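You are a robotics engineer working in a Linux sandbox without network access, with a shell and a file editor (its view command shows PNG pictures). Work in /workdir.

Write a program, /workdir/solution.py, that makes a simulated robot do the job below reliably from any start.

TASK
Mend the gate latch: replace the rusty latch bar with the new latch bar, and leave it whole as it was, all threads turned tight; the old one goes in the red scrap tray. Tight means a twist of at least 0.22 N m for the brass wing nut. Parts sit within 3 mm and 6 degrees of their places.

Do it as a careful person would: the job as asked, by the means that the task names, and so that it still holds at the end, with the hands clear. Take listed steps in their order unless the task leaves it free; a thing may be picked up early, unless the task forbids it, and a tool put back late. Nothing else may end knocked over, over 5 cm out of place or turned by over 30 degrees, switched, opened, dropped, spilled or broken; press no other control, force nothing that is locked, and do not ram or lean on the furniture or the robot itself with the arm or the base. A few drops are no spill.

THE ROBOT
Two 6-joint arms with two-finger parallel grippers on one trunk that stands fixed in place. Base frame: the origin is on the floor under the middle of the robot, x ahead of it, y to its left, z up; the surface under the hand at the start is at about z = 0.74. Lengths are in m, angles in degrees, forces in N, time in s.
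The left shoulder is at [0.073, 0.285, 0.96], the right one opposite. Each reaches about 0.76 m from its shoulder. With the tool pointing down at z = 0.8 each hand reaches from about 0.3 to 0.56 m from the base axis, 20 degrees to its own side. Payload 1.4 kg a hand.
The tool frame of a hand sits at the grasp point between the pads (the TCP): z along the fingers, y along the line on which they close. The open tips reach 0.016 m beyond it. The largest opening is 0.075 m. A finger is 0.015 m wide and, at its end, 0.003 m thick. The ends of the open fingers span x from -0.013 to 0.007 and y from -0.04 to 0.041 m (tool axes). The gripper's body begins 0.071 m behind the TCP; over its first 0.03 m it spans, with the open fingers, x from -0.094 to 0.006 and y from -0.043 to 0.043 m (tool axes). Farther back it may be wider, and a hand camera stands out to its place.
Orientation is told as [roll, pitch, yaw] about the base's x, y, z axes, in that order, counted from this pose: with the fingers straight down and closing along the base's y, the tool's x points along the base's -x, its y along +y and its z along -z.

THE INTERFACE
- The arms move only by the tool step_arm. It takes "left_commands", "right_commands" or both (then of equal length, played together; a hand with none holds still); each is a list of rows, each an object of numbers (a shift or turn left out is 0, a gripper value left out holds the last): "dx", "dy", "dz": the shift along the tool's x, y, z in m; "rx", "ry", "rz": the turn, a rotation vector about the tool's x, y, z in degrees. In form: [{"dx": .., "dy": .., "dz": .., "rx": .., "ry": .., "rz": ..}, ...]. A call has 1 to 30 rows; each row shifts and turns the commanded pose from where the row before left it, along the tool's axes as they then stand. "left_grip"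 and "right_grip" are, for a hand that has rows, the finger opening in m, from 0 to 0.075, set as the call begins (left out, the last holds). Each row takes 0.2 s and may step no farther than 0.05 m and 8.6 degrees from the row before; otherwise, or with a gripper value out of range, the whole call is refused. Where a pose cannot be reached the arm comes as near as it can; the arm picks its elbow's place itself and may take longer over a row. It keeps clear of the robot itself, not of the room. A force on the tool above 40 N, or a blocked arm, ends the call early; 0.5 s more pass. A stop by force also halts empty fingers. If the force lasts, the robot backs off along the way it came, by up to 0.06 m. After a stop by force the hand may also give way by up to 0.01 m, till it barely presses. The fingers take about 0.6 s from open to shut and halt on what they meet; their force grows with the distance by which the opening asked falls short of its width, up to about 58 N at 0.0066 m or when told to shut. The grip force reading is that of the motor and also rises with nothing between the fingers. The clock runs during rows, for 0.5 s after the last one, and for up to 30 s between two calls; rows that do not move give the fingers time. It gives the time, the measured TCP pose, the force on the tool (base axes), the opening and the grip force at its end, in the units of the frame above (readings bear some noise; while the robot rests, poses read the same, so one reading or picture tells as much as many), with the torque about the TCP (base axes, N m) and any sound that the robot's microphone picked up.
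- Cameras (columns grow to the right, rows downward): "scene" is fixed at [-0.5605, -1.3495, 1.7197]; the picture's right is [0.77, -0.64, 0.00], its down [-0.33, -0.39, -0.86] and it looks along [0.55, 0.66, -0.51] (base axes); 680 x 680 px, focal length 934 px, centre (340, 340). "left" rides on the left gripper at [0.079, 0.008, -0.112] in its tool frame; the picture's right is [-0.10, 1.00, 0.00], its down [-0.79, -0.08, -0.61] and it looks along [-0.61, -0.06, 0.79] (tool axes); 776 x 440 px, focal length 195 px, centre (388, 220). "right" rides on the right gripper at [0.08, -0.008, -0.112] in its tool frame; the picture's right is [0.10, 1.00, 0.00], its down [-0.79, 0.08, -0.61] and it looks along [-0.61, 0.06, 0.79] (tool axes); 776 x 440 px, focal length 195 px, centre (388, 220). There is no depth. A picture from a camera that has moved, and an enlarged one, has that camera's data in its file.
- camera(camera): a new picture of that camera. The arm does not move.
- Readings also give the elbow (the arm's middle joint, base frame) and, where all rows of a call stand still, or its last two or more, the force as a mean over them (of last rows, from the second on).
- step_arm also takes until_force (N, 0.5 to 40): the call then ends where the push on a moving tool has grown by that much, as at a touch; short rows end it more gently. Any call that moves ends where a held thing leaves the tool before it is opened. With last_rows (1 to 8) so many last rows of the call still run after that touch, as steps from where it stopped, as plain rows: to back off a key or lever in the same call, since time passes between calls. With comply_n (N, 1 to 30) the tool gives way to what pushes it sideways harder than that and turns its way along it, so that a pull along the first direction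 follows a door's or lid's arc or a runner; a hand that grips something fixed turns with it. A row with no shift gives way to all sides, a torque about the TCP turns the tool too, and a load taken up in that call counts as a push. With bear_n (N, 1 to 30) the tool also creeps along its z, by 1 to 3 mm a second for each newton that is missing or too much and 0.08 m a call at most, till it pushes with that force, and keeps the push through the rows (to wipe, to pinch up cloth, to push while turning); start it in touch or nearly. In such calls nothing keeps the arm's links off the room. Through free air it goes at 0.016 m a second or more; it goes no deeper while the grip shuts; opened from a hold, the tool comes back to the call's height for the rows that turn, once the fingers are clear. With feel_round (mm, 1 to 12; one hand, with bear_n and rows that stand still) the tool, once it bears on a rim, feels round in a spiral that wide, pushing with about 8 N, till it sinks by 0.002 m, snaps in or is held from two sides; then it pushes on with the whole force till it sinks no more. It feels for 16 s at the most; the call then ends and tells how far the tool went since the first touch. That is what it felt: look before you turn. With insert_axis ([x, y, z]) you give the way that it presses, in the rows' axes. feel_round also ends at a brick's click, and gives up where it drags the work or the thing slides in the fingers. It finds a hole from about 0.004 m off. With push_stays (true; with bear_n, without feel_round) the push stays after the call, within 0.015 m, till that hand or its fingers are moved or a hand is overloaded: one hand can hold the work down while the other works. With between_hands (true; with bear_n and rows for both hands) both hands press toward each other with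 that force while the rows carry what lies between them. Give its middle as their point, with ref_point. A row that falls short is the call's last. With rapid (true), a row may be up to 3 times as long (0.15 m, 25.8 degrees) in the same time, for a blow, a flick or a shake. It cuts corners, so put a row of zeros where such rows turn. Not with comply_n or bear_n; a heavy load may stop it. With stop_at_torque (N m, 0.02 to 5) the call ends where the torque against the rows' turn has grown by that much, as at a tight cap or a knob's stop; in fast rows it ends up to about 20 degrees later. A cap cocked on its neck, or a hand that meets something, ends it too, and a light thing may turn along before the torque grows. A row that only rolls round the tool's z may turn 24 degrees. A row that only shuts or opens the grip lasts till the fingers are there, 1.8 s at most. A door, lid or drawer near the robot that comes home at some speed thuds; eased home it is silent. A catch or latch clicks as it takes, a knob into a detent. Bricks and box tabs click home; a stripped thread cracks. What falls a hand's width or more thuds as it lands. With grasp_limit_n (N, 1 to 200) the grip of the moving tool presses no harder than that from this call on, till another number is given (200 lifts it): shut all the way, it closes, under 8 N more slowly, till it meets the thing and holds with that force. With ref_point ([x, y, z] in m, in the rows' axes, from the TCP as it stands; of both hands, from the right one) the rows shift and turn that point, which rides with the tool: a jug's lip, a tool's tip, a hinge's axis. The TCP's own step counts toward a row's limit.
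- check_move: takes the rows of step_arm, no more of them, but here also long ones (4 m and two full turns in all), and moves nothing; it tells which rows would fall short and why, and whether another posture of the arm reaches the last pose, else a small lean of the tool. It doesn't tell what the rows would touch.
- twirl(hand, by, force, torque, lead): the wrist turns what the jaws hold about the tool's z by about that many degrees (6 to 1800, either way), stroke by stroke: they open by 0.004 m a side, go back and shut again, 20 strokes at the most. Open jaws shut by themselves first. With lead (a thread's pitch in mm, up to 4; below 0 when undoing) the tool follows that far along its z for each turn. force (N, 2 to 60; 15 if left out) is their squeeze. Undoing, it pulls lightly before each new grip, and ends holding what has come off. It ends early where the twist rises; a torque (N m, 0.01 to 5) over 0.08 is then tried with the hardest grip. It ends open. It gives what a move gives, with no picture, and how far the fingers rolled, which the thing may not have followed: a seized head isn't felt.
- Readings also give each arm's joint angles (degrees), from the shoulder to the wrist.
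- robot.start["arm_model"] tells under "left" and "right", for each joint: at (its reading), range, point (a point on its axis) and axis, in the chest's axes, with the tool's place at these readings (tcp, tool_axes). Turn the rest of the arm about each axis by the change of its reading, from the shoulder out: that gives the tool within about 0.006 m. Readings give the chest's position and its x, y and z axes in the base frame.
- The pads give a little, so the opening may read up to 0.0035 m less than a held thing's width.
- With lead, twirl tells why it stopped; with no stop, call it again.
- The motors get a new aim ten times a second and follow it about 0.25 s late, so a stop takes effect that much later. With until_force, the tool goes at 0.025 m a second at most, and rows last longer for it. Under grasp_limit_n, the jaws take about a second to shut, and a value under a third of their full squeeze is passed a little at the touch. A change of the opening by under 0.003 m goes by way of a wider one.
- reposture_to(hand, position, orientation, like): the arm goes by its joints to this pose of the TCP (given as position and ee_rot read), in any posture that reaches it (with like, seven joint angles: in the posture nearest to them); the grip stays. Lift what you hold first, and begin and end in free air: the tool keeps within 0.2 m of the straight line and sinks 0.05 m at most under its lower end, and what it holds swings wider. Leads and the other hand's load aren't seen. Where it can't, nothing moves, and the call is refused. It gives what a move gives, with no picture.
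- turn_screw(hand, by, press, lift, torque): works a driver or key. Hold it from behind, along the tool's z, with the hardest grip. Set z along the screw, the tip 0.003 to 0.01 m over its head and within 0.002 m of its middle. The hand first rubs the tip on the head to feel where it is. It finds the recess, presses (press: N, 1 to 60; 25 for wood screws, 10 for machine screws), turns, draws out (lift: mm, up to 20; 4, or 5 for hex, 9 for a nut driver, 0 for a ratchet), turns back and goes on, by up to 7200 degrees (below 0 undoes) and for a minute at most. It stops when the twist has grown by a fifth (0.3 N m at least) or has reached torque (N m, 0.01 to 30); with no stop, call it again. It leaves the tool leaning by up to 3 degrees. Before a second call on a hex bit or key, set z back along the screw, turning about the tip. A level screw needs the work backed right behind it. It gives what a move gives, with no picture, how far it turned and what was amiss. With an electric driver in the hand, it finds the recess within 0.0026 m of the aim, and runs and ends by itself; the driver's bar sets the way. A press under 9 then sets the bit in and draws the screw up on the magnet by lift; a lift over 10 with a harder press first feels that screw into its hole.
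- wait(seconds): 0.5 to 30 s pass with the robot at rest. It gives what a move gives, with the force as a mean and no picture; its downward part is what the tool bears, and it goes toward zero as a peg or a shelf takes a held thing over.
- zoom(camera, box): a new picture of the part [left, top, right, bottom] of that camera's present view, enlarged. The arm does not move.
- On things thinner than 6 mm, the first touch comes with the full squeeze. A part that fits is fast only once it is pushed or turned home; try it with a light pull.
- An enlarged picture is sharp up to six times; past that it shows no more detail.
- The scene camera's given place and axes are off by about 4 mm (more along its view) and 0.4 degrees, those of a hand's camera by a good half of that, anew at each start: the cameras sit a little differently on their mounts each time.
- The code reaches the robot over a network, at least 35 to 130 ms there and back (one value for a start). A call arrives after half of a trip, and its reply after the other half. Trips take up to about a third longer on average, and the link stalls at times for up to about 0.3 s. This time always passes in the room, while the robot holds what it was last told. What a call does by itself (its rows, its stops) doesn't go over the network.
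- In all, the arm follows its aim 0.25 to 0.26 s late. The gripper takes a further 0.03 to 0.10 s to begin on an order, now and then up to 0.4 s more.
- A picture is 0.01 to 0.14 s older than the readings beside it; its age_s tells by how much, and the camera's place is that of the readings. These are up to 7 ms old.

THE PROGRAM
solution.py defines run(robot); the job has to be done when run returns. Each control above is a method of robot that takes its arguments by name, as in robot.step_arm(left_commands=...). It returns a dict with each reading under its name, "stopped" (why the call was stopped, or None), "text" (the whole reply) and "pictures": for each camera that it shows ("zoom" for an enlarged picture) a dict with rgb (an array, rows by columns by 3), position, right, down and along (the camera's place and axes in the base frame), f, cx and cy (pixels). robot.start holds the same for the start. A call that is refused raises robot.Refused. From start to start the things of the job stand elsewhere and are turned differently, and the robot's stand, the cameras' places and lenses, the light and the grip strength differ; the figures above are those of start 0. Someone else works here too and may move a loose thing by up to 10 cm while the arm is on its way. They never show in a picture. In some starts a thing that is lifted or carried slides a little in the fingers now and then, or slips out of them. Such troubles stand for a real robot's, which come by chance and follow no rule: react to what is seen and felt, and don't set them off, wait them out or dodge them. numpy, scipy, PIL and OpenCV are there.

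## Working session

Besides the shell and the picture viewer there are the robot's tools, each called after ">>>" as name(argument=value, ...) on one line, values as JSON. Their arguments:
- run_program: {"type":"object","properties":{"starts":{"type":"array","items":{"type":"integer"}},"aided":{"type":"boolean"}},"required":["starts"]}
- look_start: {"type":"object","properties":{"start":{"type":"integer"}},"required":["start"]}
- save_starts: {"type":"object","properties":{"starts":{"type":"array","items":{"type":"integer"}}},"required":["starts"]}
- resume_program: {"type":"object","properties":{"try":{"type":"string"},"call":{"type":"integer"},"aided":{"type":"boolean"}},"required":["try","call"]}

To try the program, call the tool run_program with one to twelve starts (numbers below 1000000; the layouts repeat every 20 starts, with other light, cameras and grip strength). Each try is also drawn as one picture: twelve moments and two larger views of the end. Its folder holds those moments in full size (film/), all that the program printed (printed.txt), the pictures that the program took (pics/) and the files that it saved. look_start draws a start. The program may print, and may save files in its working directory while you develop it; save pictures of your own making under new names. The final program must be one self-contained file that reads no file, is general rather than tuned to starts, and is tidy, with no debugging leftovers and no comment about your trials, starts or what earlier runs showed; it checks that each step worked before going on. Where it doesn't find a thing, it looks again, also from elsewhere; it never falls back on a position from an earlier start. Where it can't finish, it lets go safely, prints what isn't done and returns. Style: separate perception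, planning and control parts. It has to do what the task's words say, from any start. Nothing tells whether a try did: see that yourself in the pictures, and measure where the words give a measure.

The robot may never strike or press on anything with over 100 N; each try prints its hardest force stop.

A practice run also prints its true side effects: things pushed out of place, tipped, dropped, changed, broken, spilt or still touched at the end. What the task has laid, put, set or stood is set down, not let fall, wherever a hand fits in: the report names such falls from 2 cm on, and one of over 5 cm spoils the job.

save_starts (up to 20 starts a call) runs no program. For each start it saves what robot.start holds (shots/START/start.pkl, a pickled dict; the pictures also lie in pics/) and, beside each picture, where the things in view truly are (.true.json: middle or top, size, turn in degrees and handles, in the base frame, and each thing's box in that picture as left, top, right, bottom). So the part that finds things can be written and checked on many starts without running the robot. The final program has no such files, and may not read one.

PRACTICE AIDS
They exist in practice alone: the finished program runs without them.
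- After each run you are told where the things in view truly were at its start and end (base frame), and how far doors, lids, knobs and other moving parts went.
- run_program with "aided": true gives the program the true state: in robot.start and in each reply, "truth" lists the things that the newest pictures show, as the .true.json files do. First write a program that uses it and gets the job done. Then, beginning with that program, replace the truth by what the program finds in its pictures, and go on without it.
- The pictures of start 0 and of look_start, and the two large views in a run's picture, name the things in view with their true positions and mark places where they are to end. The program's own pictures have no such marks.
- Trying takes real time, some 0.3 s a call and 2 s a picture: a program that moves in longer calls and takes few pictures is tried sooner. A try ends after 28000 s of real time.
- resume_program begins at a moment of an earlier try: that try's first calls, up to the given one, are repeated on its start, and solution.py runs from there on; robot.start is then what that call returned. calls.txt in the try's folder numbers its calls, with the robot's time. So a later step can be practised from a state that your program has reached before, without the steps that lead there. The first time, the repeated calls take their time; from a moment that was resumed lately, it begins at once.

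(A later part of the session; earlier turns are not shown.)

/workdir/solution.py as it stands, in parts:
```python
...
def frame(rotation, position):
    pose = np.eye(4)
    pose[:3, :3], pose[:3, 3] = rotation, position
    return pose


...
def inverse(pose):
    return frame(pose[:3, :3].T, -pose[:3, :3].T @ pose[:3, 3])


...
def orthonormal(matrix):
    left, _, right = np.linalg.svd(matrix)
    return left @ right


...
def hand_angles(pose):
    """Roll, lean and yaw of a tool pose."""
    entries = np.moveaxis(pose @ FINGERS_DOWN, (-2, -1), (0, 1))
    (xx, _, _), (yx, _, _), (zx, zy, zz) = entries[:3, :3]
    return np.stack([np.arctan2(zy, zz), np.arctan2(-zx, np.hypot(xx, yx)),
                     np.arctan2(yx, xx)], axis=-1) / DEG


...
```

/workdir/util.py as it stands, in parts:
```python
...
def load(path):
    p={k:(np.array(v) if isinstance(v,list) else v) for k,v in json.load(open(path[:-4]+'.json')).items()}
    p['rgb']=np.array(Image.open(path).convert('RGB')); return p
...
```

>>> run_program(starts=[120,121,122,123,124,125,126,127,128,129,130,131])

```text
start 120: the program ran to its end; ended at 1092 s after 752 calls; force stops 0; side effects: none; picture: runs/018_start120/film.png
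truly, at the start (base frame, m): latch board middle [0.378, -0.193, 0.772], turned -96.0 degrees; new latch bar middle [0.395, -0.507, 0.758], turned 48.0 degrees; iron rosette middle [0.392, -0.069, 0.789], turned -96.0 degrees; guide strap middle [0.372, -0.248, 0.79], turned -6.0 degrees; brass wing nut middle [0.392, -0.069, 0.803], turned -96.0 degrees; brass wing nut middle [0.338, -0.244, 0.805], turned -96.0 degrees; brass wing nut middle [0.406, -0.251, 0.805], turned -96.0 degrees; rusty latch bar middle [0.379, -0.183, 0.795], turned -96.0 degrees; red scrap tray top [0.39, 0.065, 0.744], turned -90.0 degrees; red scrap tray middle [0.39, 0.065, 0.755], turned -90.0 degrees; gate latch leaflet middle [0.575, -0.242, 0.888], turned -88.0 degrees; beeswax candle middle [0.285, 0.314, 0.783], turned -90.0 degrees; beeswax candle middle [0.285, 0.362, 0.783], turned -90.0 degrees; brass spacer middle [0.155, 0.35, 0.757], turned -90.0 degrees; beeswax candle middle [0.285, 0.41, 0.783], turned -90.0 degrees; beeswax candle middle [0.285, 0.458, 0.783], turned -90.0 degrees
truly, at the end (base frame, m): latch board middle [0.377, -0.193, 0.772], turned -96.0 degrees; new latch bar middle [0.379, -0.183, 0.795], turned -96.0 degrees; iron rosette middle [0.391, -0.069, 0.789], turned -97.0 degrees; guide strap middle [0.371, -0.247, 0.79], turned -7.0 degrees; brass wing nut middle [0.391, -0.068, 0.803], turned -14.0 degrees; brass wing nut middle [0.337, -0.244, 0.805], turned -31.0 degrees; brass wing nut middle [0.405, -0.251, 0.805], turned -27.0 degrees; rusty latch bar middle [0.385, 0.068, 0.762], turned 0.0 degrees; red scrap tray top [0.39, 0.065, 0.744], turned -90.0 degrees; red scrap tray middle [0.39, 0.065, 0.755], turned -90.0 degrees; candlestick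 leaflet middle [0.479, 0.655, 0.873], turned -90.0 degrees; gate latch leaflet middle [0.575, -0.242, 0.888], turned -88.0 degrees
The gate latch is mended.

start 121: the program ran to its end; ended at 1197 s after 786 calls; force stops 0; side effects: none; picture: runs/018_start121/film.png
truly, at the start (base frame, m): latch board middle [0.347, -0.125, 0.772], turned -112.0 degrees; new latch bar middle [0.427, -0.416, 0.758], turned 2.0 degrees; iron rosette middle [0.395, -0.01, 0.789], turned -112.0 degrees; guide strap middle [0.327, -0.176, 0.79], turned -22.0 degrees; brass wing nut middle [0.395, -0.01, 0.803], turned -112.0 degrees; brass wing nut middle [0.295, -0.163, 0.805], turned -112.0 degrees; brass wing nut middle [0.358, -0.189, 0.805], turned -112.0 degrees; rusty latch bar middle [0.351, -0.116, 0.795], turned -112.0 degrees; red scrap tray top [0.39, 0.165, 0.744], turned -90.0 degrees; gate latch leaflet middle [0.574, -0.117, 0.888], turned -89.0 degrees; red scrap tray middle [0.39, 0.165, 0.755], turned -90.0 degrees; beeswax candle middle [0.285, 0.414, 0.783], turned -90.0 degrees
truly, at the end (base frame, m): latch board middle [0.346, -0.126, 0.772], turned -112.0 degrees; new latch bar middle [0.35, -0.116, 0.795], turned -112.0 degrees; iron rosette middle [0.392, -0.01, 0.789], turned -112.0 degrees; guide strap middle [0.326, -0.177, 0.79], turned -22.0 degrees; brass wing nut middle [0.393, -0.01, 0.803], turned 171.0 degrees; brass wing nut middle [0.294, -0.164, 0.805], turned -16.0 degrees; brass wing nut middle [0.357, -0.19, 0.805], turned -29.0 degrees; rusty latch bar middle [0.39, 0.164, 0.762], turned 179.0 degrees; red scrap tray top [0.39, 0.165, 0.744], turned -90.0 degrees; red scrap tray middle [0.39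, 0.165, 0.755], turned -90.0 degrees
The gate latch is mended.

start 122: the program ran to its end; ended at 1105 s after 753 calls; force stops 0; side effects: none; picture: runs/018_start122/film.png
truly, at the start (base frame, m): latch board middle [0.337, -0.157, 0.772], turned -87.0 degrees; new latch bar middle [0.318, -0.444, 0.758], turned -6.0 degrees; iron rosette middle [0.331, -0.032, 0.789], turned -87.0 degrees; guide strap middle [0.34, -0.212, 0.79], turned 3.0 degrees; brass wing nut middle [0.331, -0.032, 0.803], turned -87.0 degrees; brass wing nut middle [0.306, -0.213, 0.805], turned -87.0 degrees; brass wing nut middle [0.374, -0.21, 0.805], turned -87.0 degrees; rusty latch bar middle [0.337, -0.147, 0.795], turned -87.0 degrees; red scrap tray top [0.34, 0.115, 0.744], turned -90.0 degrees; red scrap tray middle [0.34, 0.115, 0.755], turned -90.0 degrees; gate latch leaflet middle [0.498, -0.186, 0.888], turned -93.0 degrees; beeswax candle middle [0.235, 0.364, 0.783], turned -90.0 degrees; beeswax candle middle [0.235, 0.412, 0.783], turned -90.0 degrees; beeswax candle middle [0.235, 0.46, 0.783], turned -90.0 degrees
truly, at the end (base frame, m): latch board middle [0.337, -0.157, 0.772], turned -87.0 degrees; new latch bar middle [0.336, -0.147, 0.795], turned -87.0 degrees; iron rosette middle [0.331, -0.033, 0.789], turned -87.0 degrees; guide strap middle [0.34, -0.212, 0.79], turned 3.0 degrees; brass wing nut middle [0.331, -0.032, 0.803], turned -10.0 degrees; brass wing nut middle [0.306, -0.214, 0.805], turned -35.0 degrees; brass wing nut middle [0.374, -0.21, 0.805], turned -29.0 degrees; rusty latch bar middle [0.34, 0.114, 0.762], turned 180.0 degrees; red scrap tray top [0.34, 0.115, 0.744], turned -90.0 degrees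; beeswax candle middle [0.235, 0.364, 0.783], turned -90.0 degrees; beeswax candle middle [0.235, 0.412, 0.783], turned -90.0 degrees; red scrap tray middle [0.34, 0.115, 0.755], turned -90.0 degrees; gate latch leaflet middle [0.498, -0.186, 0.888], turned -93.0 degrees; candlestick leaflet middle [0.429, 0.705, 0.873], turned -90.0 degrees; candlestick foot middle [0.14, 0.705, 0.819], turned -90.0 degrees
The gate latch is mended.

start 123: the program ran to its end; ended at 1145 s after 779 calls; force stops 0; side effects: none; picture: runs/018_start123/film.png
truly, at the start (base frame, m): latch board middle [0.385, -0.007, 0.772], turned -102.0 degrees; new latch bar middle [0.465, -0.319, 0.758], turned 13.0 degrees; iron rosette middle [0.41, 0.115, 0.789], turned -102.0 degrees; guide strap middle [0.374, -0.061, 0.79], turned -12.0 degrees; brass wing nut middle [0.41, 0.115, 0.803], turned -102.0 degrees; brass wing nut middle [0.341, -0.054, 0.805], turned -102.0 degrees; brass wing nut middle [0.408, -0.068, 0.805], turned -102.0 degrees; rusty latch bar middle [0.387, 0.002, 0.795], turned -102.0 degrees; red scrap tray top [0.39, 0.265, 0.744], turned -90.0 degrees; red scrap tray middle [0.39, 0.265, 0.755], turned -90.0 degrees; gate latch leaflet middle [0.557, -0.047, 0.888], turned -90.0 degrees; beeswax candle middle [0.285, 0.514, 0.783], turned -90.0 degrees; beeswax candle middle [0.285, 0.562, 0.783], turned -90.0 degrees
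truly, at the end (base frame, m): latch board middle [0.383, -0.007, 0.772], turned -102.0 degrees; new latch bar middle [0.386, 0.003, 0.795], turned -101.0 degrees; iron rosette middle [0.408, 0.116, 0.789], turned -102.0 degrees; guide strap middle [0.373, -0.061, 0.79], turned -11.0 degrees; brass wing nut middle [0.408, 0.116, 0.803], turned -40.0 degrees; brass wing nut middle [0.339, -0.054, 0.805], turned -59.0 degrees; brass wing nut middle [0.406, -0.068, 0.805], turned -148.0 degrees; rusty latch bar middle [0.39, 0.266, 0.762], turned -180.0 degrees; red scrap tray top [0.39, 0.265, 0.744], turned -90.0 degrees; red scrap tray middle [0.39, 0.265, 0.755], turned -90.0 degrees; bench light switch middle [0.604, -0.55, 1.151], turned to 12.0 degrees (shut -12.0, open 12.0)
truly, parts that move: bench light switch turns from -12 (shut) to 12 (open) degrees: 12 at the start, 12 to 12 on the way, 12 at the end
The gate latch is mended.

start 124: the program ran to its end; ended at 1117 s after 731 calls; force stops 0; side effects: none; picture: runs/018_start124/film.png
truly, at the start (base frame, m): latch board middle [0.301, -0.058, 0.772], turned -82.0 degrees; new latch bar middle [0.3, -0.295, 0.758], turned -1.0 degrees; iron rosette middle [0.283, 0.066, 0.789], turned -82.0 degrees; guide strap middle [0.308, -0.112, 0.79], turned 8.0 degrees; brass wing nut middle [0.283, 0.066, 0.803], turned -82.0 degrees; brass wing nut middle [0.275, -0.117, 0.805], turned -82.0 degrees; brass wing nut middle [0.342, -0.108, 0.805], turned -82.0 degrees; rusty latch bar middle [0.299, -0.048, 0.795], turned -82.0 degrees; red scrap tray top [0.34, 0.215, 0.744], turned -90.0 degrees; red scrap tray middle [0.34, 0.215, 0.755], turned -90.0 degrees; gate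 latch leaflet middle [0.515, -0.101, 0.888], turned -90.0 degrees
truly, at the end (base frame, m): latch board middle [0.301, -0.058, 0.772], turned -82.0 degrees; new latch bar middle [0.3, -0.048, 0.795], turned -82.0 degrees; iron rosette middle [0.284, 0.065, 0.789], turned -82.0 degrees; guide strap middle [0.308, -0.112, 0.79], turned 9.0 degrees; brass wing nut middle [0.284, 0.066, 0.803], turned -169.0 degrees; brass wing nut middle [0.275, -0.117, 0.805], turned -9.0 degrees; brass wing nut middle [0.342, -0.108, 0.805], turned -12.0 degrees; rusty latch bar middle [0.339, 0.223, 0.762], turned 0.0 degrees; red scrap tray top [0.34, 0.215, 0.744], turned -90.0 degrees; beeswax candle middle [0.235, 0.464, 0.783], turned -90.0 degrees; red scrap tray middle [0.34, 0.215, 0.755], turned -90.0 degrees; beeswax candle middle [0.235, 0.512, 0.783], turned -90.0 degrees; beeswax candle middle [0.235, 0.56, 0.783], turned -90.0 degrees; beeswax candle middle [0.235, 0.608, 0.783], turned -90.0 degrees; iron ball middle [0.105, 0.585, 0.76], turned -90.0 degrees; beeswax candle middle [0.235, 0.656, 0.783], turned -90.0 degrees
The gate latch is mended.

start 125: the program ran to its end; ended at 1250 s after 911 calls; force stops 0; side effects: none; picture: runs/018_start125/film.png
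truly, at the start (base frame, m): latch board middle [0.265, -0.156, 0.772], turned -116.0 degrees; new latch bar middle [0.267, -0.396, 0.758], turned 5.0 degrees; iron rosette middle [0.32, -0.043, 0.789], turned -116.0 degrees; guide strap middle [0.24, -0.205, 0.79], turned -26.0 degrees; brass wing nut middle [0.32, -0.043, 0.803], turned -116.0 degrees; brass wing nut middle [0.21, -0.19, 0.805], turned -116.0 degrees; brass wing nut middle [0.271, -0.22, 0.805], turned -116.0 degrees; rusty latch bar middle [0.269, -0.147, 0.795], turned -116.0 degrees; red scrap tray top [0.29, 0.115, 0.744], turned -90.0 degrees; red scrap tray middle [0.29, 0.115, 0.755], turned -90.0 degrees; gate latch leaflet middle [0.474, -0.175, 0.888], turned -90.0 degrees; beeswax candle middle [0.185, 0.364, 0.783], turned -90.0 degrees; beeswax candle middle [0.185, 0.412, 0.783], turned -90.0 degrees
truly, at the end (base frame, m): latch board middle [0.264, -0.156, 0.772], turned -116.0 degrees; new latch bar middle [0.267, -0.147, 0.795], turned -116.0 degrees; iron rosette middle [0.318, -0.044, 0.789], turned -117.0 degrees; guide strap middle [0.239, -0.206, 0.79], turned -26.0 degrees; brass wing nut middle [0.318, -0.044, 0.803], turned -3.0 degrees; brass wing nut middle [0.209, -0.191, 0.805], turned -75.0 degrees; brass wing nut middle [0.27, -0.221, 0.805], turned 65.0 degrees; rusty latch bar middle [0.299, 0.117, 0.762], turned 180.0 degrees; red scrap tray top [0.29, 0.115, 0.744], turned -90.0 degrees; red scrap tray middle [0.29, 0.115, 0.755], turned -90.0 degrees; candlestick leaflet middle [0.379, 0.705, 0.873], turned -90.0 degrees; gate latch leaflet middle [0.474, -0.175, 0.888], turned -90.0 degrees
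The gate latch is mended.

start 126: the program ran to its end; ended at 1121 s after 769 calls; force stops 0; side effects: none; picture: runs/018_start126/film.png
truly, at the start (base frame, m): latch board middle [0.35, -0.102, 0.772], turned -88.0 degrees; new latch bar middle [0.411, -0.385, 0.758], turned -138.0 degrees; iron rosette middle [0.344, 0.023, 0.789], turned -88.0 degrees; guide strap middle [0.352, -0.157, 0.79], turned 2.0 degrees; brass wing nut middle [0.344, 0.023, 0.803], turned -88.0 degrees; brass wing nut middle [0.318, -0.158, 0.805], turned -88.0 degrees; brass wing nut middle [0.386, -0.155, 0.805], turned -88.0 degrees; rusty latch bar middle [0.349, -0.092, 0.795], turned -88.0 degrees; red scrap tray top [0.44, 0.165, 0.744], turned -90.0 degrees; gate latch leaflet middle [0.608, -0.131, 0.888], turned -85.0 degrees; red scrap tray middle [0.44, 0.165, 0.755], turned -90.0 degrees; beeswax candle middle [0.335, 0.414, 0.783], turned -90.0 degrees
truly, at the end (base frame, m): latch board middle [0.349, -0.103, 0.772], turned -87.0 degrees; new latch bar middle [0.349, -0.092, 0.795], turned -87.0 degrees; iron rosette middle [0.343, 0.022, 0.789], turned -87.0 degrees; guide strap middle [0.352, -0.157, 0.79], turned 3.0 degrees; brass wing nut middle [0.343, 0.022, 0.803], turned -1.0 degrees; brass wing nut middle [0.317, -0.159, 0.805], turned -19.0 degrees; brass wing nut middle [0.385, -0.156, 0.805], turned -20.0 degrees; rusty latch bar middle [0.432, 0.162, 0.762], turned 180.0 degrees; red scrap tray top [0.44, 0.165, 0.744], turned -90.0 degrees; red scrap tray middle [0.44, 0.165, 0.755], turned -90.0 degrees
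The gate latch is mended.

start 127: the program ran to its end; ended at 1117 s after 777 calls; force stops 0; side effects: none; picture: runs/018_start127/film.png
truly, at the start (base frame, m): latch board middle [0.393, -0.145, 0.772], turned -110.0 degrees; new latch bar middle [0.407, -0.476, 0.758], turned -20.0 degrees; iron rosette middle [0.437, -0.028, 0.789], turned -110.0 degrees; guide strap middle [0.374, -0.197, 0.79], turned -20.0 degrees; brass wing nut middle [0.437, -0.028, 0.803], turned -110.0 degrees; brass wing nut middle [0.342, -0.185, 0.805], turned -110.0 degrees; brass wing nut middle [0.406, -0.209, 0.805], turned -110.0 degrees; rusty latch bar middle [0.397, -0.136, 0.795], turned -110.0 degrees; red scrap tray top [0.44, 0.115, 0.744], turned -90.0 degrees; red scrap tray middle [0.44, 0.115, 0.755], turned -90.0 degrees; gate latch leaflet middle [0.609, -0.183, 0.888], turned -89.0 degrees; beeswax candle middle [0.335, 0.364, 0.783], turned -90.0 degrees; beeswax candle middle [0.335, 0.412, 0.783], turned -90.0 degrees; brass spacer middle [0.205, 0.4, 0.757], turned -90.0 degrees; beeswax candle middle [0.335, 0.46, 0.783], turned -90.0 degrees
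truly, at the end (base frame, m): latch board middle [0.391, -0.146, 0.772], turned -110.0 degrees; new latch bar middle [0.395, -0.137, 0.795], turned -110.0 degrees; iron rosette middle [0.435, -0.03, 0.789], turned -111.0 degrees; guide strap middle [0.373, -0.198, 0.79], turned -20.0 degrees; brass wing nut middle [0.434, -0.029, 0.803], turned -15.0 degrees; brass wing nut middle [0.34, -0.186, 0.805], turned -24.0 degrees; brass wing nut middle [0.404, -0.21, 0.805], turned 69.0 degrees; rusty latch bar middle [0.437, 0.109, 0.762], turned 0.0 degrees; red scrap tray top [0.44, 0.115, 0.744], turned -90.0 degrees; beeswax candle middle [0.335, 0.364, 0.783], turned -90.0 degrees; iron ball middle [0.205, 0.485, 0.76], turned -90.0 degrees; red scrap tray middle [0.44, 0.115, 0.755], turned -90.0 degrees; candlestick foot middle [0.24, 0.705, 0.819], turned -90.0 degrees
The gate latch is mended.

start 128: the program ran to its end; ended at 1133 s after 726 calls; force stops 0; side effects: none; picture: runs/018_start128/film.png
truly, at the start (base frame, m): latch board middle [0.293, -0.28, 0.772], turned -90.0 degrees; new latch bar middle [0.444, -0.534, 0.758], turned 170.0 degrees; iron rosette middle [0.293, -0.155, 0.789], turned -90.0 degrees; guide strap middle [0.293, -0.335, 0.79], turned 0.0 degrees; brass wing nut middle [0.293, -0.155, 0.803], turned -90.0 degrees; brass wing nut middle [0.259, -0.335, 0.805], turned -90.0 degrees; brass wing nut middle [0.327, -0.335, 0.805], turned -90.0 degrees; rusty latch bar middle [0.293, -0.27, 0.795], turned -90.0 degrees; red scrap tray top [0.34, 0.065, 0.744], turned -90.0 degrees; red scrap tray middle [0.34, 0.065, 0.755], turned -90.0 degrees; gate latch leaflet middle [0.52, -0.269, 0.888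], turned -89.0 degrees; beeswax candle middle [0.235, 0.314, 0.783], turned -90.0 degrees; beeswax candle middle [0.235, 0.362, 0.783], turned -90.0 degrees
truly, at the end (base frame, m): latch board middle [0.293, -0.28, 0.772], turned -90.0 degrees; new latch bar middle [0.292, -0.27, 0.795], turned -90.0 degrees; iron rosette middle [0.293, -0.155, 0.789], turned -90.0 degrees; guide strap middle [0.292, -0.335, 0.79], turned 0.0 degrees; brass wing nut middle [0.293, -0.155, 0.803], turned -17.0 degrees; brass wing nut middle [0.259, -0.335, 0.805], turned -33.0 degrees; brass wing nut middle [0.327, -0.335, 0.805], turned -34.0 degrees; rusty latch bar middle [0.341, 0.074, 0.762], turned 0.0 degrees; red scrap tray top [0.34, 0.065, 0.744], turned -90.0 degrees; beeswax candle middle [0.235, 0.314, 0.783], turned -90.0 degrees; beeswax candle middle [0.235, 0.362, 0.783], turned -90.0 degrees; beeswax candle middle [0.235, 0.41, 0.783], turned -90.0 degrees; beeswax candle middle [0.235, 0.458, 0.783], turned -90.0 degrees; beeswax candle middle [0.235, 0.506, 0.783], turned -90.0 degrees; red scrap tray middle [0.34, 0.065, 0.755], turned -90.0 degrees; gate latch leaflet middle [0.52, -0.269, 0.888], turned -89.0 degrees
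truly, parts that move: bench light switch turns from -12 (shut) to 12 (open) degrees: 12 at the start, 12 to 12 on the way, 12 at the end
The gate latch is mended.

start 129: the program ran to its end; ended at 1281 s after 959 calls; force stops 0; side effects: none; picture: runs/018_start129/film.png
truly, at the start (base frame, m): latch board middle [0.245, -0.131, 0.772], turned -82.0 degrees; new latch bar middle [0.269, -0.455, 0.758], turned 147.0 degrees; iron rosette middle [0.227, -0.007, 0.789], turned -82.0 degrees; guide strap middle [0.253, -0.185, 0.79], turned 8.0 degrees; brass wing nut middle [0.227, -0.007, 0.803], turned -82.0 degrees; brass wing nut middle [0.219, -0.19, 0.805], turned -82.0 degrees; brass wing nut middle [0.286, -0.18, 0.805], turned -82.0 degrees; rusty latch bar middle [0.243, -0.121, 0.795], turned -82.0 degrees; red scrap tray top [0.29, 0.115, 0.744], turned -90.0 degrees; gate latch leaflet middle [0.472, -0.197, 0.888], turned -91.0 degrees; red scrap tray middle [0.29, 0.115, 0.755], turned -90.0 degrees; beeswax candle middle [0.185, 0.364, 0.783], turned -90.0 degrees; beeswax candle middle [0.185, 0.412, 0.783], turned -90.0 degrees
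truly, at the end (base frame, m): latch board middle [0.244, -0.131, 0.772], turned -82.0 degrees; new latch bar middle [0.243, -0.121, 0.795], turned -82.0 degrees; iron rosette middle [0.226, -0.007, 0.789], turned -82.0 degrees; guide strap middle [0.253, -0.185, 0.79], turned 9.0 degrees; brass wing nut middle [0.226, -0.007, 0.803], turned 100.0 degrees; brass wing nut middle [0.218, -0.19, 0.805], turned -76.0 degrees; brass wing nut middle [0.285, -0.18, 0.805], turned -18.0 degrees; rusty latch bar middle [0.302, 0.103, 0.762], turned 0.0 degrees; red scrap tray top [0.29, 0.115, 0.744], turned -90.0 degrees; beeswax candle middle [0.185, 0.364, 0.783], turned -90.0 degrees; red scrap tray middle [0.29, 0.115, 0.755], turned -90.0 degrees; brass candle cup middle [-0.09, 0.365, 0.757], turned -90.0 degrees; gate latch leaflet middle [0.472, -0.197, 0.888], turned -91.0 degrees; brass candle cup middle [-0.09, 0.435, 0.757], turned -90.0 degrees; candlestick leaflet middle [0.379, 0.705, 0.873], turned -90.0 degrees; brass candle cup middle [-0.09, 0.505, 0.757], turned -90.0 degrees
Setback: the left arm fell short: out of reach.
The gate latch is mended.

start 130: the program ran to its end; ended at 1470 s after 1007 calls; force stops 0; side effects: none; picture: runs/018_start130/film.png
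truly, at the start (base frame, m): latch board middle [0.241, -0.116, 0.772], turned -112.0 degrees; new latch bar middle [0.314, -0.42, 0.758], turned -37.0 degrees; iron rosette middle [0.287, 0.001, 0.789], turned -112.0 degrees; guide strap middle [0.221, -0.167, 0.79], turned -22.0 degrees; brass wing nut middle [0.287, 0.001, 0.803], turned -112.0 degrees; brass wing nut middle [0.189, -0.154, 0.805], turned -112.0 degrees; brass wing nut middle [0.252, -0.179, 0.805], turned -112.0 degrees; rusty latch bar middle [0.245, -0.106, 0.795], turned -112.0 degrees; red scrap tray top [0.29, 0.215, 0.744], turned -90.0 degrees; gate latch leaflet middle [0.467, -0.081, 0.888], turned -85.0 degrees; red scrap tray middle [0.29, 0.215, 0.755], turned -90.0 degrees
truly, at the end (base frame, m): latch board middle [0.253, -0.118, 0.772], turned -113.0 degrees; new latch bar middle [0.257, -0.109, 0.795], turned -113.0 degrees; iron rosette middle [0.301, -0.002, 0.789], turned -113.0 degrees; guide strap middle [0.231, -0.169, 0.79], turned -22.0 degrees; brass wing nut middle [0.301, -0.003, 0.803], turned -88.0 degrees; brass wing nut middle [0.201, -0.156, 0.805], turned -161.0 degrees; brass wing nut middle [0.263, -0.182, 0.805], turned -22.0 degrees; rusty latch bar middle [0.298, 0.21, 0.762], turned -180.0 degrees; red scrap tray middle [0.29, 0.215, 0.755], turned -90.0 degrees; beeswax candle middle [0.185, 0.464, 0.783], turned -90.0 degrees
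Setback: the pivot wing nut is not as it was left.
Setback: the pivot wing nut is not where it was.
Setback: the fingers have not got the pivot wing nut.
Setback: the pivot wing nut is not where it was.
Setback: the right arm fell short: stopped in row 7 (right hand): the arm was blocked (forearm on something outside); the commanded pose is now the measured one.
Setback: the near wing nut is not between the fingers.
The gate latch is mended.

start 131: the program ran to its end; ended at 1137 s after 779 calls; force stops 0; side effects: none; picture: runs/018_start131/film.png
truly, at the start (base frame, m): latch board middle [0.358, -0.081, 0.772], turned -61.0 degrees; new latch bar middle [0.421, -0.375, 0.758], turned -14.0 degrees; iron rosette middle [0.297, 0.028, 0.789], turned -61.0 degrees; guide strap middle [0.385, -0.129, 0.79], turned 29.0 degrees; brass wing nut middle [0.297, 0.028, 0.803], turned -61.0 degrees; brass wing nut middle [0.355, -0.146, 0.805], turned -61.0 degrees; brass wing nut middle [0.415, -0.112, 0.805], turned -61.0 degrees; rusty latch bar middle [0.353, -0.072, 0.795], turned -61.0 degrees; red scrap tray top [0.39, 0.215, 0.744], turned -90.0 degrees; red scrap tray middle [0.39, 0.215, 0.755], turned -90.0 degrees; gate latch leaflet middle [0.581, -0.083, 0.888], turned -92.0 degrees; beeswax candle middle [0.285, 0.464, 0.783], turned -90.0 degrees; beeswax candle middle [0.285, 0.512, 0.783], turned -90.0 degrees
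truly, at the end (base frame, m): latch board middle [0.357, -0.081, 0.772], turned -61.0 degrees; new latch bar middle [0.353, -0.072, 0.795], turned -61.0 degrees; iron rosette middle [0.297, 0.028, 0.789], turned -61.0 degrees; guide strap middle [0.384, -0.129, 0.79], turned 29.0 degrees; brass wing nut middle [0.296, 0.028, 0.803], turned -174.0 degrees; brass wing nut middle [0.355, -0.145, 0.805], turned -22.0 degrees; brass wing nut middle [0.414, -0.112, 0.805], turned -21.0 degrees; rusty latch bar middle [0.39, 0.222, 0.762], turned 0.0 degrees; red scrap tray top [0.39, 0.215, 0.744], turned -90.0 degrees; beeswax candle middle [0.285, 0.464, 0.783], turned -90.0 degrees; beeswax candle middle [0.285, 0.512, 0.783], turned -90.0 degrees; red scrap tray middle [0.39, 0.215, 0.755], turned -90.0 degrees; brass spacer middle [0.155, 0.5, 0.757], turned -90.0 degrees; beeswax candle middle [0.285, 0.56, 0.783], turned -90.0 degrees; beeswax candle middle [0.285, 0.608, 0.783], turned -90.0 degrees; iron ball middle [0.155, 0.585, 0.76], turned -90.0 degrees
Setback: the new bar is not where it was.
The gate latch is mended.
```

View /workdir/runs/018_start130/film.png

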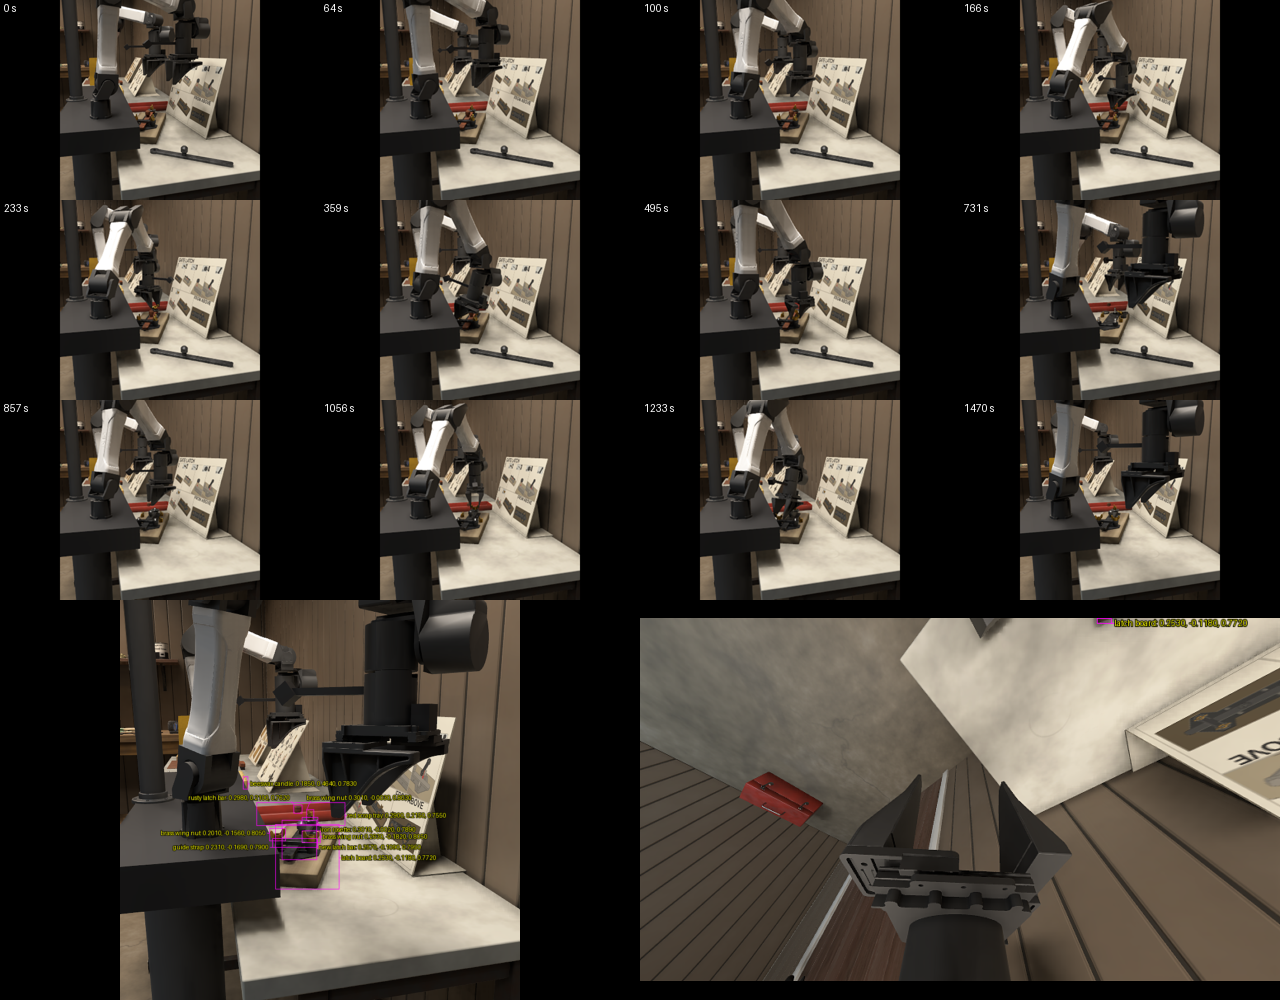

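```bash
cd /workdir && cp solution.py solution_018.py && cp -r src src_v7 && ls runs/018_start130 && ls runs/018_start130/pics | wc -l && ls runs/018_start130/film && cat runs/018_start130/printed.txt && head -8 runs/018_start130/calls.txt | cut -c1-300; grep -n -iE "block|stop|reach" runs/018_start130/calls.txt | cut -c1-400
```

```text
calls.txt
film
film.png
pics
printed.txt
solution.py
450
00_0s.png
01_64s.png
02_100s.png
03_166s.png
04_233s.png
05_359s.png
06_495s.png
07_731s.png
08_857s.png
09_1056s.png
10_1233s.png
11_1470s.png
Setback: the pivot wing nut is not as it was left.
Setback: the pivot wing nut is not where it was.
Setback: the fingers have not got the pivot wing nut.
Setback: the pivot wing nut is not where it was.
Setback: the right arm fell short: stopped in row 7 (right hand): the arm was blocked (forearm on something outside); the commanded pose is now the measured one.
Setback: the near wing nut is not between the fingers.
The gate latch is mended.
1 0.2 s zoom
2 0.4 s zoom
3 0.7 s camera
4 8.9 s step_arm
5 10.6 s step_arm
6 10.8 s camera
7 17.4 s step_arm
8 20.4 s step_arm
```

```bash
cd /workdir && ls runs/018_start130/pics | head -4; cat runs/018_start130/pics/$(ls runs/018_start130/pics | grep json | head -1); echo; cat > t61.py <<'E'
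import sys,json,glob,numpy as np
from solution import *
run=sys.argv[1]; a,b=int(sys.argv[2]),int(sys.argv[3])
times={int(l.split()[0]):l.split()[1] for l in open(f'runs/{run}/calls.txt')}
def mount(s): 
    g=-1 if s=='left' else 1
    R=orthonormal(np.column_stack([(0.1*g,1,0),(-.79,.08*g,-.61),(-.61,.06*g,.79)])); return frame(R,(.08,-.008*g,-.112))
for f in sorted(glob.glob(f'runs/{run}/pics/*.json'),key=lambda f:int(f.split('/')[-1].split('_')[0])):
    n=f.split('/')[-1][:-5]; k=int(n.split('_')[0])
    if not a<=k<=b: continue
    j=json.load(open(f)); 
    if 'right' not in j: continue
    cam=frame(orthonormal(np.column_stack([j[x] for x in ('right','down','along')])),j['position'])
    T=min((cam@inverse(mount(s)) for s in ('left','right')),key=lambda T:abs(hand_angles(T)[0]))
    T=cam@inverse(mount('right'))
    print(n,times.get(k),(T[:3,3]*1000).round().astype(int),hand_angles(T).round().astype(int))
E
python3 t61.py 018_start130 0 2000 | tr -s ' ' | paste - - - | cut -c1-220
```

```text
000_left.json
000_left.png
000_right.json
000_right.png
{"position": [0.1909, 0.0485, 1.0778], "right": [0.103, 0.9947, 0.0006], "down": [0.7822, -0.0814, 0.6177], "along": [0.6144, -0.0631, -0.7864], "f": 194.6, "cx": 388.0, "cy": 220.0, "age_s": 0.045}
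000_left None [272 40 966] [ 0 0 -12]	000_scene None [ 105 -885 1033] [-168 63 89]	000_right None [ 310 -244 966] [1 0 0]
001_zoom 0.2 [272 40 966] [ 0 0 -12]	002_zoom 0.4 [ 310 -244 966] [1 0 0]	003_right 0.7 [ 310 -244 966] [1 0 0]
007_right 17.4 [ 283 -150 955] [-3 1 0]	011_zoom 23.6 [279 -2 922] [ 0 1 -12]	014_zoom 29.2 [290 -49 872] [ 0 1 46]
016_zoom 29.6 [275 -28 869] [ -1 -1 -74]	019_zoom 42.6 [287 -6 953] [ -1 0 -14]	020_left 44.8 [287 -6 953] [ -1 0 -14]
024_zoom 50.5 [ 258 -210 919] [-2 1 0]	027_zoom 64.1 [ 247 -174 871] [-1 2 60]	029_zoom 66.3 [ 237 -196 869] [ -2 -2 -60]
032_zoom 69.2 [ 257 -213 949] [-2 1 -1]	033_right 70.1 [ 257 -213 949] [-2 1 -1]	037_zoom 73.8 [249 -95 837] [ -2 -1 -22]
039_zoom 75.5 [250 -94 806] [ -1 -1 -22]	069_right 117.3 [ 281 -155 952] [-2 0 -1]	072_zoom 122.2 [ 260 -111 899] [-2 0 -1]
076_zoom 129.7 [304 -2 847] [ -1 -1 -23]	078_zoom 131.8 [302 -1 815] [ -2 -1 -22]	088_zoom 149.9 [304 -4 812] [ -1 -1 -57]
094_zoom 162.2 [304 -5 813] [ -1 -2 -57]	101_zoom 175.2 [304 -3 814] [ 0 -1 -57]	107_zoom 183.6 [304 -2 815] [ 0 -2 -57]
113_zoom 196.8 [305 -3 816] [ -1 -1 -57]	119_zoom 206.1 [305 -3 816] [ 0 -1 -57]	125_zoom 217.0 [303 -3 816] [ -1 -2 -57]
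133_zoom 231.0 [305 -3 818] [ 0 -1 -57]	139_zoom 239.7 [305 -5 818] [ 0 -1 -57]	144_zoom 248.3 [304 -3 819] [ -1 -1 -57]
150_zoom 255.4 [304 -3 818] [ 0 -1 -57]	156_zoom 263.1 [305 -4 822] [ 0 -2 -57]	164_zoom 273.3 [302 -5 820] [ -1 -1 -56]
169_zoom 280.0 [306 -5 903] [-2 0 -1]	173_zoom 286.9 [ 204 -162 844] [ -2 15 -24]	175_zoom 288.1 [ 202 -159 813] [ -3 15 -24]
182_zoom 297.2 [ 203 -159 814] [ -2 15 -43]	188_zoom 305.8 [ 204 -160 814] [ -2 15 -43]	194_zoom 313.8 [ 202 -160 813] [ -2 15 -43]
200_zoom 322.5 [ 202 -159 814] [ -2 15 -43]	205_zoom 328.4 [ 204 -160 816] [ -2 15 -43]	213_zoom 339.7 [ 203 -160 817] [ -2 15 -43]
218_zoom 346.5 [ 202 -159 815] [ -2 15 -43]	224_zoom 355.5 [ 202 -160 815] [ -2 15 -43]	229_zoom 362.6 [ 203 -159 816] [ -2 15 -43]
235_zoom 370.3 [ 202 -159 817] [ -2 15 -43]	241_zoom 378.1 [ 202 -159 816] [ -2 15 -43]	246_zoom 385.0 [ 202 -159 817] [ -2 15 -43]
252_zoom 393.0 [ 202 -159 819] [ -2 15 -43]	257_zoom 400.2 [ 202 -159 818] [ -2 15 -43]	263_zoom 407.2 [ 203 -158 817] [ -2 15 -43]
268_zoom 414.5 [ 202 -159 818] [ -2 15 -43]	274_zoom 421.3 [ 202 -159 819] [ -2 15 -43]	280_zoom 429.4 [ 201 -160 818] [ -2 15 -43]
285_zoom 435.4 [ 202 -160 818] [ -2 15 -43]	292_zoom 446.2 [ 203 -159 820] [ -2 15 -43]	300_zoom 454.8 [ 203 -159 820] [ -2 15 -43]
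307_zoom 464.5 [ 202 -160 821] [ -2 15 -43]	316_zoom 483.1 [ 203 -160 820] [ -2 15 -43]	323_zoom 493.2 [ 203 -160 820] [ -2 15 -43]
328_zoom 502.4 [ 205 -154 843] [-1 17 48]	331_zoom 508.4 [241 -32 800] [ 0 16 -22]	336_zoom 517.8 [240 -32 822] [ -1 17 -22]
338_zoom 522.1 [ 262 -182 844] [ -2 0 -23]	340_zoom 524.1 [ 262 -184 813] [ -2 0 -23]	347_zoom 537.8 [ 264 -183 812] [ -1 -2 -81]
353_zoom 549.8 [ 263 -182 812] [ -1 -2 -80]	358_zoom 557.0 [ 263 -183 814] [ -1 -2 -80]	363_zoom 564.2 [ 265 -183 815] [ -1 -2 -80]
370_zoom 575.4 [ 264 -183 813] [ -1 -2 -81]	375_zoom 586.0 [ 265 -182 815] [ -1 -2 -81]	382_zoom 592.4 [ 263 -184 816] [ -1 -2 -80]
387_zoom 597.7 [ 264 -183 816] [ -1 -2 -81]	392_zoom 602.8 [ 264 -183 816] [ -1 -2 -80]	398_zoom 612.7 [ 264 -184 817] [ -1 -2 -81]
405_zoom 619.6 [ 264 -183 816] [ -1 -2 -80]	413_zoom 628.0 [ 264 -183 819] [ -1 -2 -81]	419_zoom 638.0 [ 266 -184 841] [ 0 1 100]
421_zoom 643.1 [ 302 -129 799] [-1 0 6]	427_zoom 654.7 [ 300 -130 819] [-2 1 6]	430_zoom 656.9 [ 233 -171 836] [ -2 -1 -23]
432_zoom 658.8 [ 231 -171 804] [ -2 0 -23]	439_zoom 670.3 [ 233 -171 827] [ -2 0 -23]	441_zoom 676.7 [341 -35 798] [-1 1 67]
447_zoom 682.3 [342 -38 818] [-2 2 67]	449_zoom 686.8 [305 -3 840] [-1 0 44]	451_zoom 689.2 [303 -4 806] [-2 1 46]
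459_zoom 711.5 [302 -5 831] [-2 1 46]	461_zoom 714.1 [261 29 797] [-2 0 -1]	466_zoom 735.1 [261 30 817] [-2 -1 0]
470_zoom 739.4 [290 220 899] [ -1 0 -15]	473_zoom 742.6 [260 -99 843] [ -1 0 -21]	475_zoom 746.6 [ 261 -101 813] [ -2 0 -21]
482_zoom 758.8 [263 -95 844] [ -1 1 -21]	485_zoom 761.5 [318 213 819] [ 0 -1 -89]	486_left 762.5 [318 213 819] [ 0 -1 -89]
489_zoom 770.8 [318 202 786] [ 0 -1 -89]	495_zoom 775.6 [315 204 803] [ 0 -1 -89]	497_zoom 777.4 [295 -14 853] [ 1 -4 46]
502_zoom 783.0 [298 -10 903] [ -1 0 -14]	503_left 783.1 [298 -10 903] [ -1 0 -14]	505_zoom 785.2 [298 40 903] [ 0 1 56]
506_left 786.6 [298 40 903] [ 0 1 56]	508_zoom 789.0 [299 -12 904] [ -1 -1 -84]	509_left 790.4 [299 -13 904] [ -1 -1 -84]
513_zoom 795.3 [323 -15 827] [ 7 -31 -69]	515_zoom 796.5 [325 -17 797] [ 8 -32 -71]	525_zoom 807.5 [328 -20 903] [ -1 0 -14]
529_zoom 811.0 [ 301 -410 799] [ 1 4 53]	531_zoom 812.6 [ 297 -412 771] [ 1 3 53]	537_zoom 818.7 [ 298 -411 781] [ 1 3 53]
540_zoom 822.1 [263 -92 842] [ 0 0 -23]	542_zoom 824.1 [263 -93 836] [ -1 0 -24]	547_zoom 828.9 [265 -96 828] [ -1 -1 -24]
549_zoom 830.8 [265 -97 829] [ -1 -1 -23]	551_zoom 832.3 [265 -97 822] [ -1 -1 -23]	553_zoom 837.9 [264 -96 815] [ -1 -1 -23]
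555_zoom 839.6 [264 -96 808] [ -1 -1 -23]	560_zoom 844.0 [266 -97 837] [ -1 -1 -24]	562_zoom 845.8 [262 29 820] [-2 0 0]
564_zoom 847.5 [263 29 788] [-2 -1 -1]	568_zoom 851.7 [263 29 796] [-2 0 -1]	570_zoom 854.5 [305 -4 833] [-1 0 45]
572_zoom 856.6 [304 -3 826] [-2 0 44]	579_zoom 865.9 [303 -4 818] [-3 0 44]	582_zoom 868.1 [303 -4 815] [-3 0 44]
584_zoom 871.4 [303 -4 807] [-3 1 44]	590_zoom 882.2 [304 -4 836] [-3 0 44]	593_zoom 885.2 [354 -8 819] [-1 -7 67]
595_zoom 886.6 [356 -13 789] [-1 -7 67]	602_zoom 906.4 [356 -14 796] [-1 -7 67]	604_zoom 909.6 [ 262 -185 829] [ -2 -8 -24]
606_zoom 914.1 [ 264 -184 822] [ -2 -9 -23]	613_zoom 920.9 [ 264 -184 814] [ -2 -9 -23]	615_zoom 923.2 [ 263 -183 810] [ -3 -9 -23]
617_zoom 929.1 [ 262 -183 804] [ -3 -9 -23]	622_zoom 932.8 [ 264 -183 836] [ -3 -9 -23]	625_zoom 940.5 [ 261 -112 864] [-2 0 0]
627_zoom 942.4 [305 -3 867] [-1 0 0]	629_zoom 945.9 [ 261 -168 863] [-2 0 -1]	632_zoom 948.1 [330 -25 819] [ -1 -1 -15]
637_zoom 956.6 [332 -27 903] [-2 0 0]	640_zoom 962.3 [329 -49 827] [-2 1 88]	642_zoom 965.5 [327 -50 796] [ 1 0 89]
647_zoom 975.6 [328 -48 810] [ 1 1 89]	649_zoom 977.9 [316 -77 807] [-2 -3 35]	658_zoom 996.2 [338 -65 900] [-1 0 -1]
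661_zoom 1001.2 [319 -71 820] [-2 -9 37]	663_zoom 1005.6 [320 -70 790] [-2 -8 36]	669_zoom 1015.8 [323 -72 799] [-2 -8 36]
671_zoom 1017.7 [306 -7 836] [ 0 -7 152]	673_zoom 1022.1 [305 -9 828] [ 1 -8 152]	677_zoom 1027.5 [306 -8 825] [ 0 -7 152]
683_zoom 1038.3 [301 -5 821] [-1 -7 60]	691_zoom 1046.8 [304 -5 823] [ 1 -7 148]	696_zoom 1053.6 [304 -4 824] [ 1 -7 147]
702_zoom 1059.9 [304 -6 821] [ 1 -7 148]	707_zoom 1066.9 [305 -3 823] [ 1 -7 148]	713_zoom 1073.0 [305 -5 821] [ 1 -7 147]
719_zoom 1078.8 [303 -6 820] [ 1 -7 148]	725_zoom 1085.8 [305 -5 820] [ 1 -7 148]	730_zoom 1094.9 [306 -3 821] [ 1 -7 148]
736_zoom 1099.9 [305 -4 818] [ 1 -7 148]	748_zoom 1112.2 [304 -5 817] [ 1 -7 148]	762_zoom 1133.2 [305 -5 817] [ 1 -7 148]
775_zoom 1150.3 [302 -6 848] [-2 -9 0]	777_zoom 1153.8 [236 -34 821] [ -2 14 -24]	779_zoom 1155.8 [238 -34 797] [ -2 15 -24]
784_zoom 1163.2 [264 -31 902] [-1 -1 -1]	787_zoom 1167.4 [237 -30 824] [-2 17 67]	789_zoom 1170.8 [238 -28 792] [-1 16 67]
795_zoom 1177.0 [239 -32 804] [ 0 15 68]	797_zoom 1179.0 [ 206 -156 836] [-1 16 44]	799_zoom 1181.9 [ 205 -157 828] [-1 17 44]
805_zoom 1189.9 [ 205 -157 824] [-1 17 43]	811_zoom 1198.8 [ 204 -157 825] [-2 17 43]	816_zoom 1205.2 [ 204 -157 824] [-2 17 42]
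821_zoom 1212.1 [ 204 -159 825] [-1 17 42]	826_zoom 1218.8 [ 204 -156 824] [-2 17 42]	831_zoom 1226.0 [ 204 -158 823] [-2 17 42]
836_zoom 1232.9 [ 204 -159 823] [-2 17 42]	841_zoom 1238.7 [ 204 -157 824] [-1 17 42]	848_zoom 1248.2 [ 205 -157 824] [-2 17 42]
853_zoom 1255.3 [ 204 -160 823] [-2 17 42]	860_zoom 1264.2 [ 204 -158 822] [-1 17 42]	865_zoom 1270.0 [ 205 -157 823] [-2 17 42]
870_zoom 1275.1 [ 205 -158 821] [-2 17 42]	875_zoom 1281.6 [ 205 -158 822] [-2 17 42]	880_zoom 1286.5 [ 204 -157 821] [-2 17 42]
885_zoom 1292.1 [ 204 -157 820] [-2 17 42]	890_zoom 1297.1 [ 203 -158 821] [-2 17 42]	896_zoom 1303.3 [ 206 -158 820] [-2 17 42]
902_zoom 1309.0 [ 203 -157 820] [-2 17 42]	907_zoom 1316.4 [ 205 -157 821] [-2 17 42]	912_zoom 1325.7 [ 205 -157 820] [-1 17 42]
917_zoom 1332.5 [ 205 -157 820] [-2 17 42]	926_zoom 1351.7 [ 205 -158 820] [-2 17 42]	935_zoom 1366.9 [ 203 -158 819] [-2 17 42]
944_zoom 1383.8 [ 205 -157 818] [-2 17 42]	952_zoom 1398.9 [ 205 -160 849] [-2 16 16]	954_zoom 1400.2 [ 299 -134 822] [-2 0 7]
956_zoom 1404.8 [ 300 -131 787] [-2 0 7]	962_zoom 1413.8 [ 298 -131 799] [-2 0 7]	964_zoom 1416.2 [ 265 -186 834] [ 0 1 96]
966_zoom 1419.4 [ 266 -188 826] [ 1 1 96]	971_zoom 1425.1 [ 266 -186 822] [ 1 1 96]	977_zoom 1431.7 [ 265 -185 824] [ 0 2 92]
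982_zoom 1438.6 [ 265 -185 823] [ 0 1 92]	987_zoom 1443.9 [ 266 -184 822] [ 0 2 92]	992_zoom 1450.5 [ 266 -186 821] [ 0 2 91]
998_zoom 1456.8 [ 265 -185 820] [ 0 2 92]	1003_zoom 1463.2 [ 265 -186 820] [ 0 2 92]	1008_zoom None [ 267 -184 819] [ 0 2 92]
1014_zoom None [ 265 -184 819] [ 0 2 92]	1019_zoom None [ 266 -185 818] [ 0 2 92]	1027_zoom None [ 265 -186 818] [ 0 2 92]
1040_zoom None [ 264 -184 816] [ 0 2 92]	1054_zoom None [ 266 -185 816] [ 0 2 92]	1062_zoom None [ 265 -186 848] [-1 2 67]
1064_zoom None [ 259 -112 866] [-2 0 0]	1066_zoom None [305 -2 867] [-1 -1 0]	1068_zoom None [ 259 -172 866] [-2 0 -1]
```

```bash
cd /workdir && cat > t62.py <<'E'
import sys,glob
run=sys.argv[1]; a,b=int(sys.argv[2]),int(sys.argv[3])
pics=sorted([f.split('/')[-1][:-5] for f in glob.glob(f'runs/{run}/pics/*.json')],key=lambda n:int(n.split('_')[0]))
pics=[p for p in pics if not p.startswith('000')]
it=iter(pics); last=0; out=[]
for l in open(f'runs/{run}/calls.txt'):
    w=l.split()
    p=''
    if w[3] in('zoom','camera'): p=next(it); last=int(p.split('_')[0])
    if a<=last<=b: out.append(f'{w[0]}:{w[1]}'+(f'[{p}]' if p else '')+' '.join(w[4:]))
print(' '.join(out))
E
python3 t62.py 018_start130 150 169; python3 t62.py 018_start130 640 661; cat mont.py; P=runs/018_start130/pics; python3 mont.py 3 520 $P/156_zoom.png $P/164_zoom.png $P/169_zoom.png $P/497_zoom.png $P/515_zoom.png $P/525_zoom.png $P/632_zoom.png $P/647_zoom.png $P/649_zoom.png $P/658_zoom.png $P/777_zoom.png $P/779_zoom.png
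```

```text
124:215.2[150_zoom] 125:217.0 126:220.2 127:221.3 128:224.4 129:224.5[156_zoom] 130:225.8 131:229.1 132:230.2 133:231.0 134:232.9 135:235.9 136:236.1[164_zoom] 137:237.1 138:238.2 139:239.7 140:242.0 141:242.2[169_zoom] 142:245.9 143:248.1
588:880.1[640_zoom] 589:882.0 590:882.2[642_zoom] 591:883.3 592:884.1 593:885.2 594:886.4 595:886.6[647_zoom] 596:893.5 597:893.6[649_zoom] 598:899.0 599:903.0 600:904.0 601:904.9 602:906.4 603:907.2 604:909.6 605:909.8[658_zoom] 606:914.1 607:916.0 608:916.1[661_zoom] 609:918.0
import sys
from PIL import Image, ImageDraw
def mont(files,out,cols=3,w=600):
    ims=[Image.open(f).convert('RGB') if isinstance(f,str) else Image.fromarray(f) for f in files]
    ims=[i.resize((w,int(i.height*w/i.width)),Image.LANCZOS) for i in ims]
    h=max(i.height for i in ims); rows=(len(ims)+cols-1)//cols
    W=Image.new('RGB',(cols*w,rows*h))
    for k,i in enumerate(ims):
        if isinstance(files[k],str): ImageDraw.Draw(i).text((3,3),files[k].replace('runs/','').replace('pics/','')[-34:],fill=(0,255,255))
        W.paste(i,((k%cols)*w,(k//cols)*h))
    W.save(out)
if __name__=='__main__':
    mont(sys.argv[3:],'/workdir/pics/m.png',int(sys.argv[1]),int(sys.argv[2]))
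```

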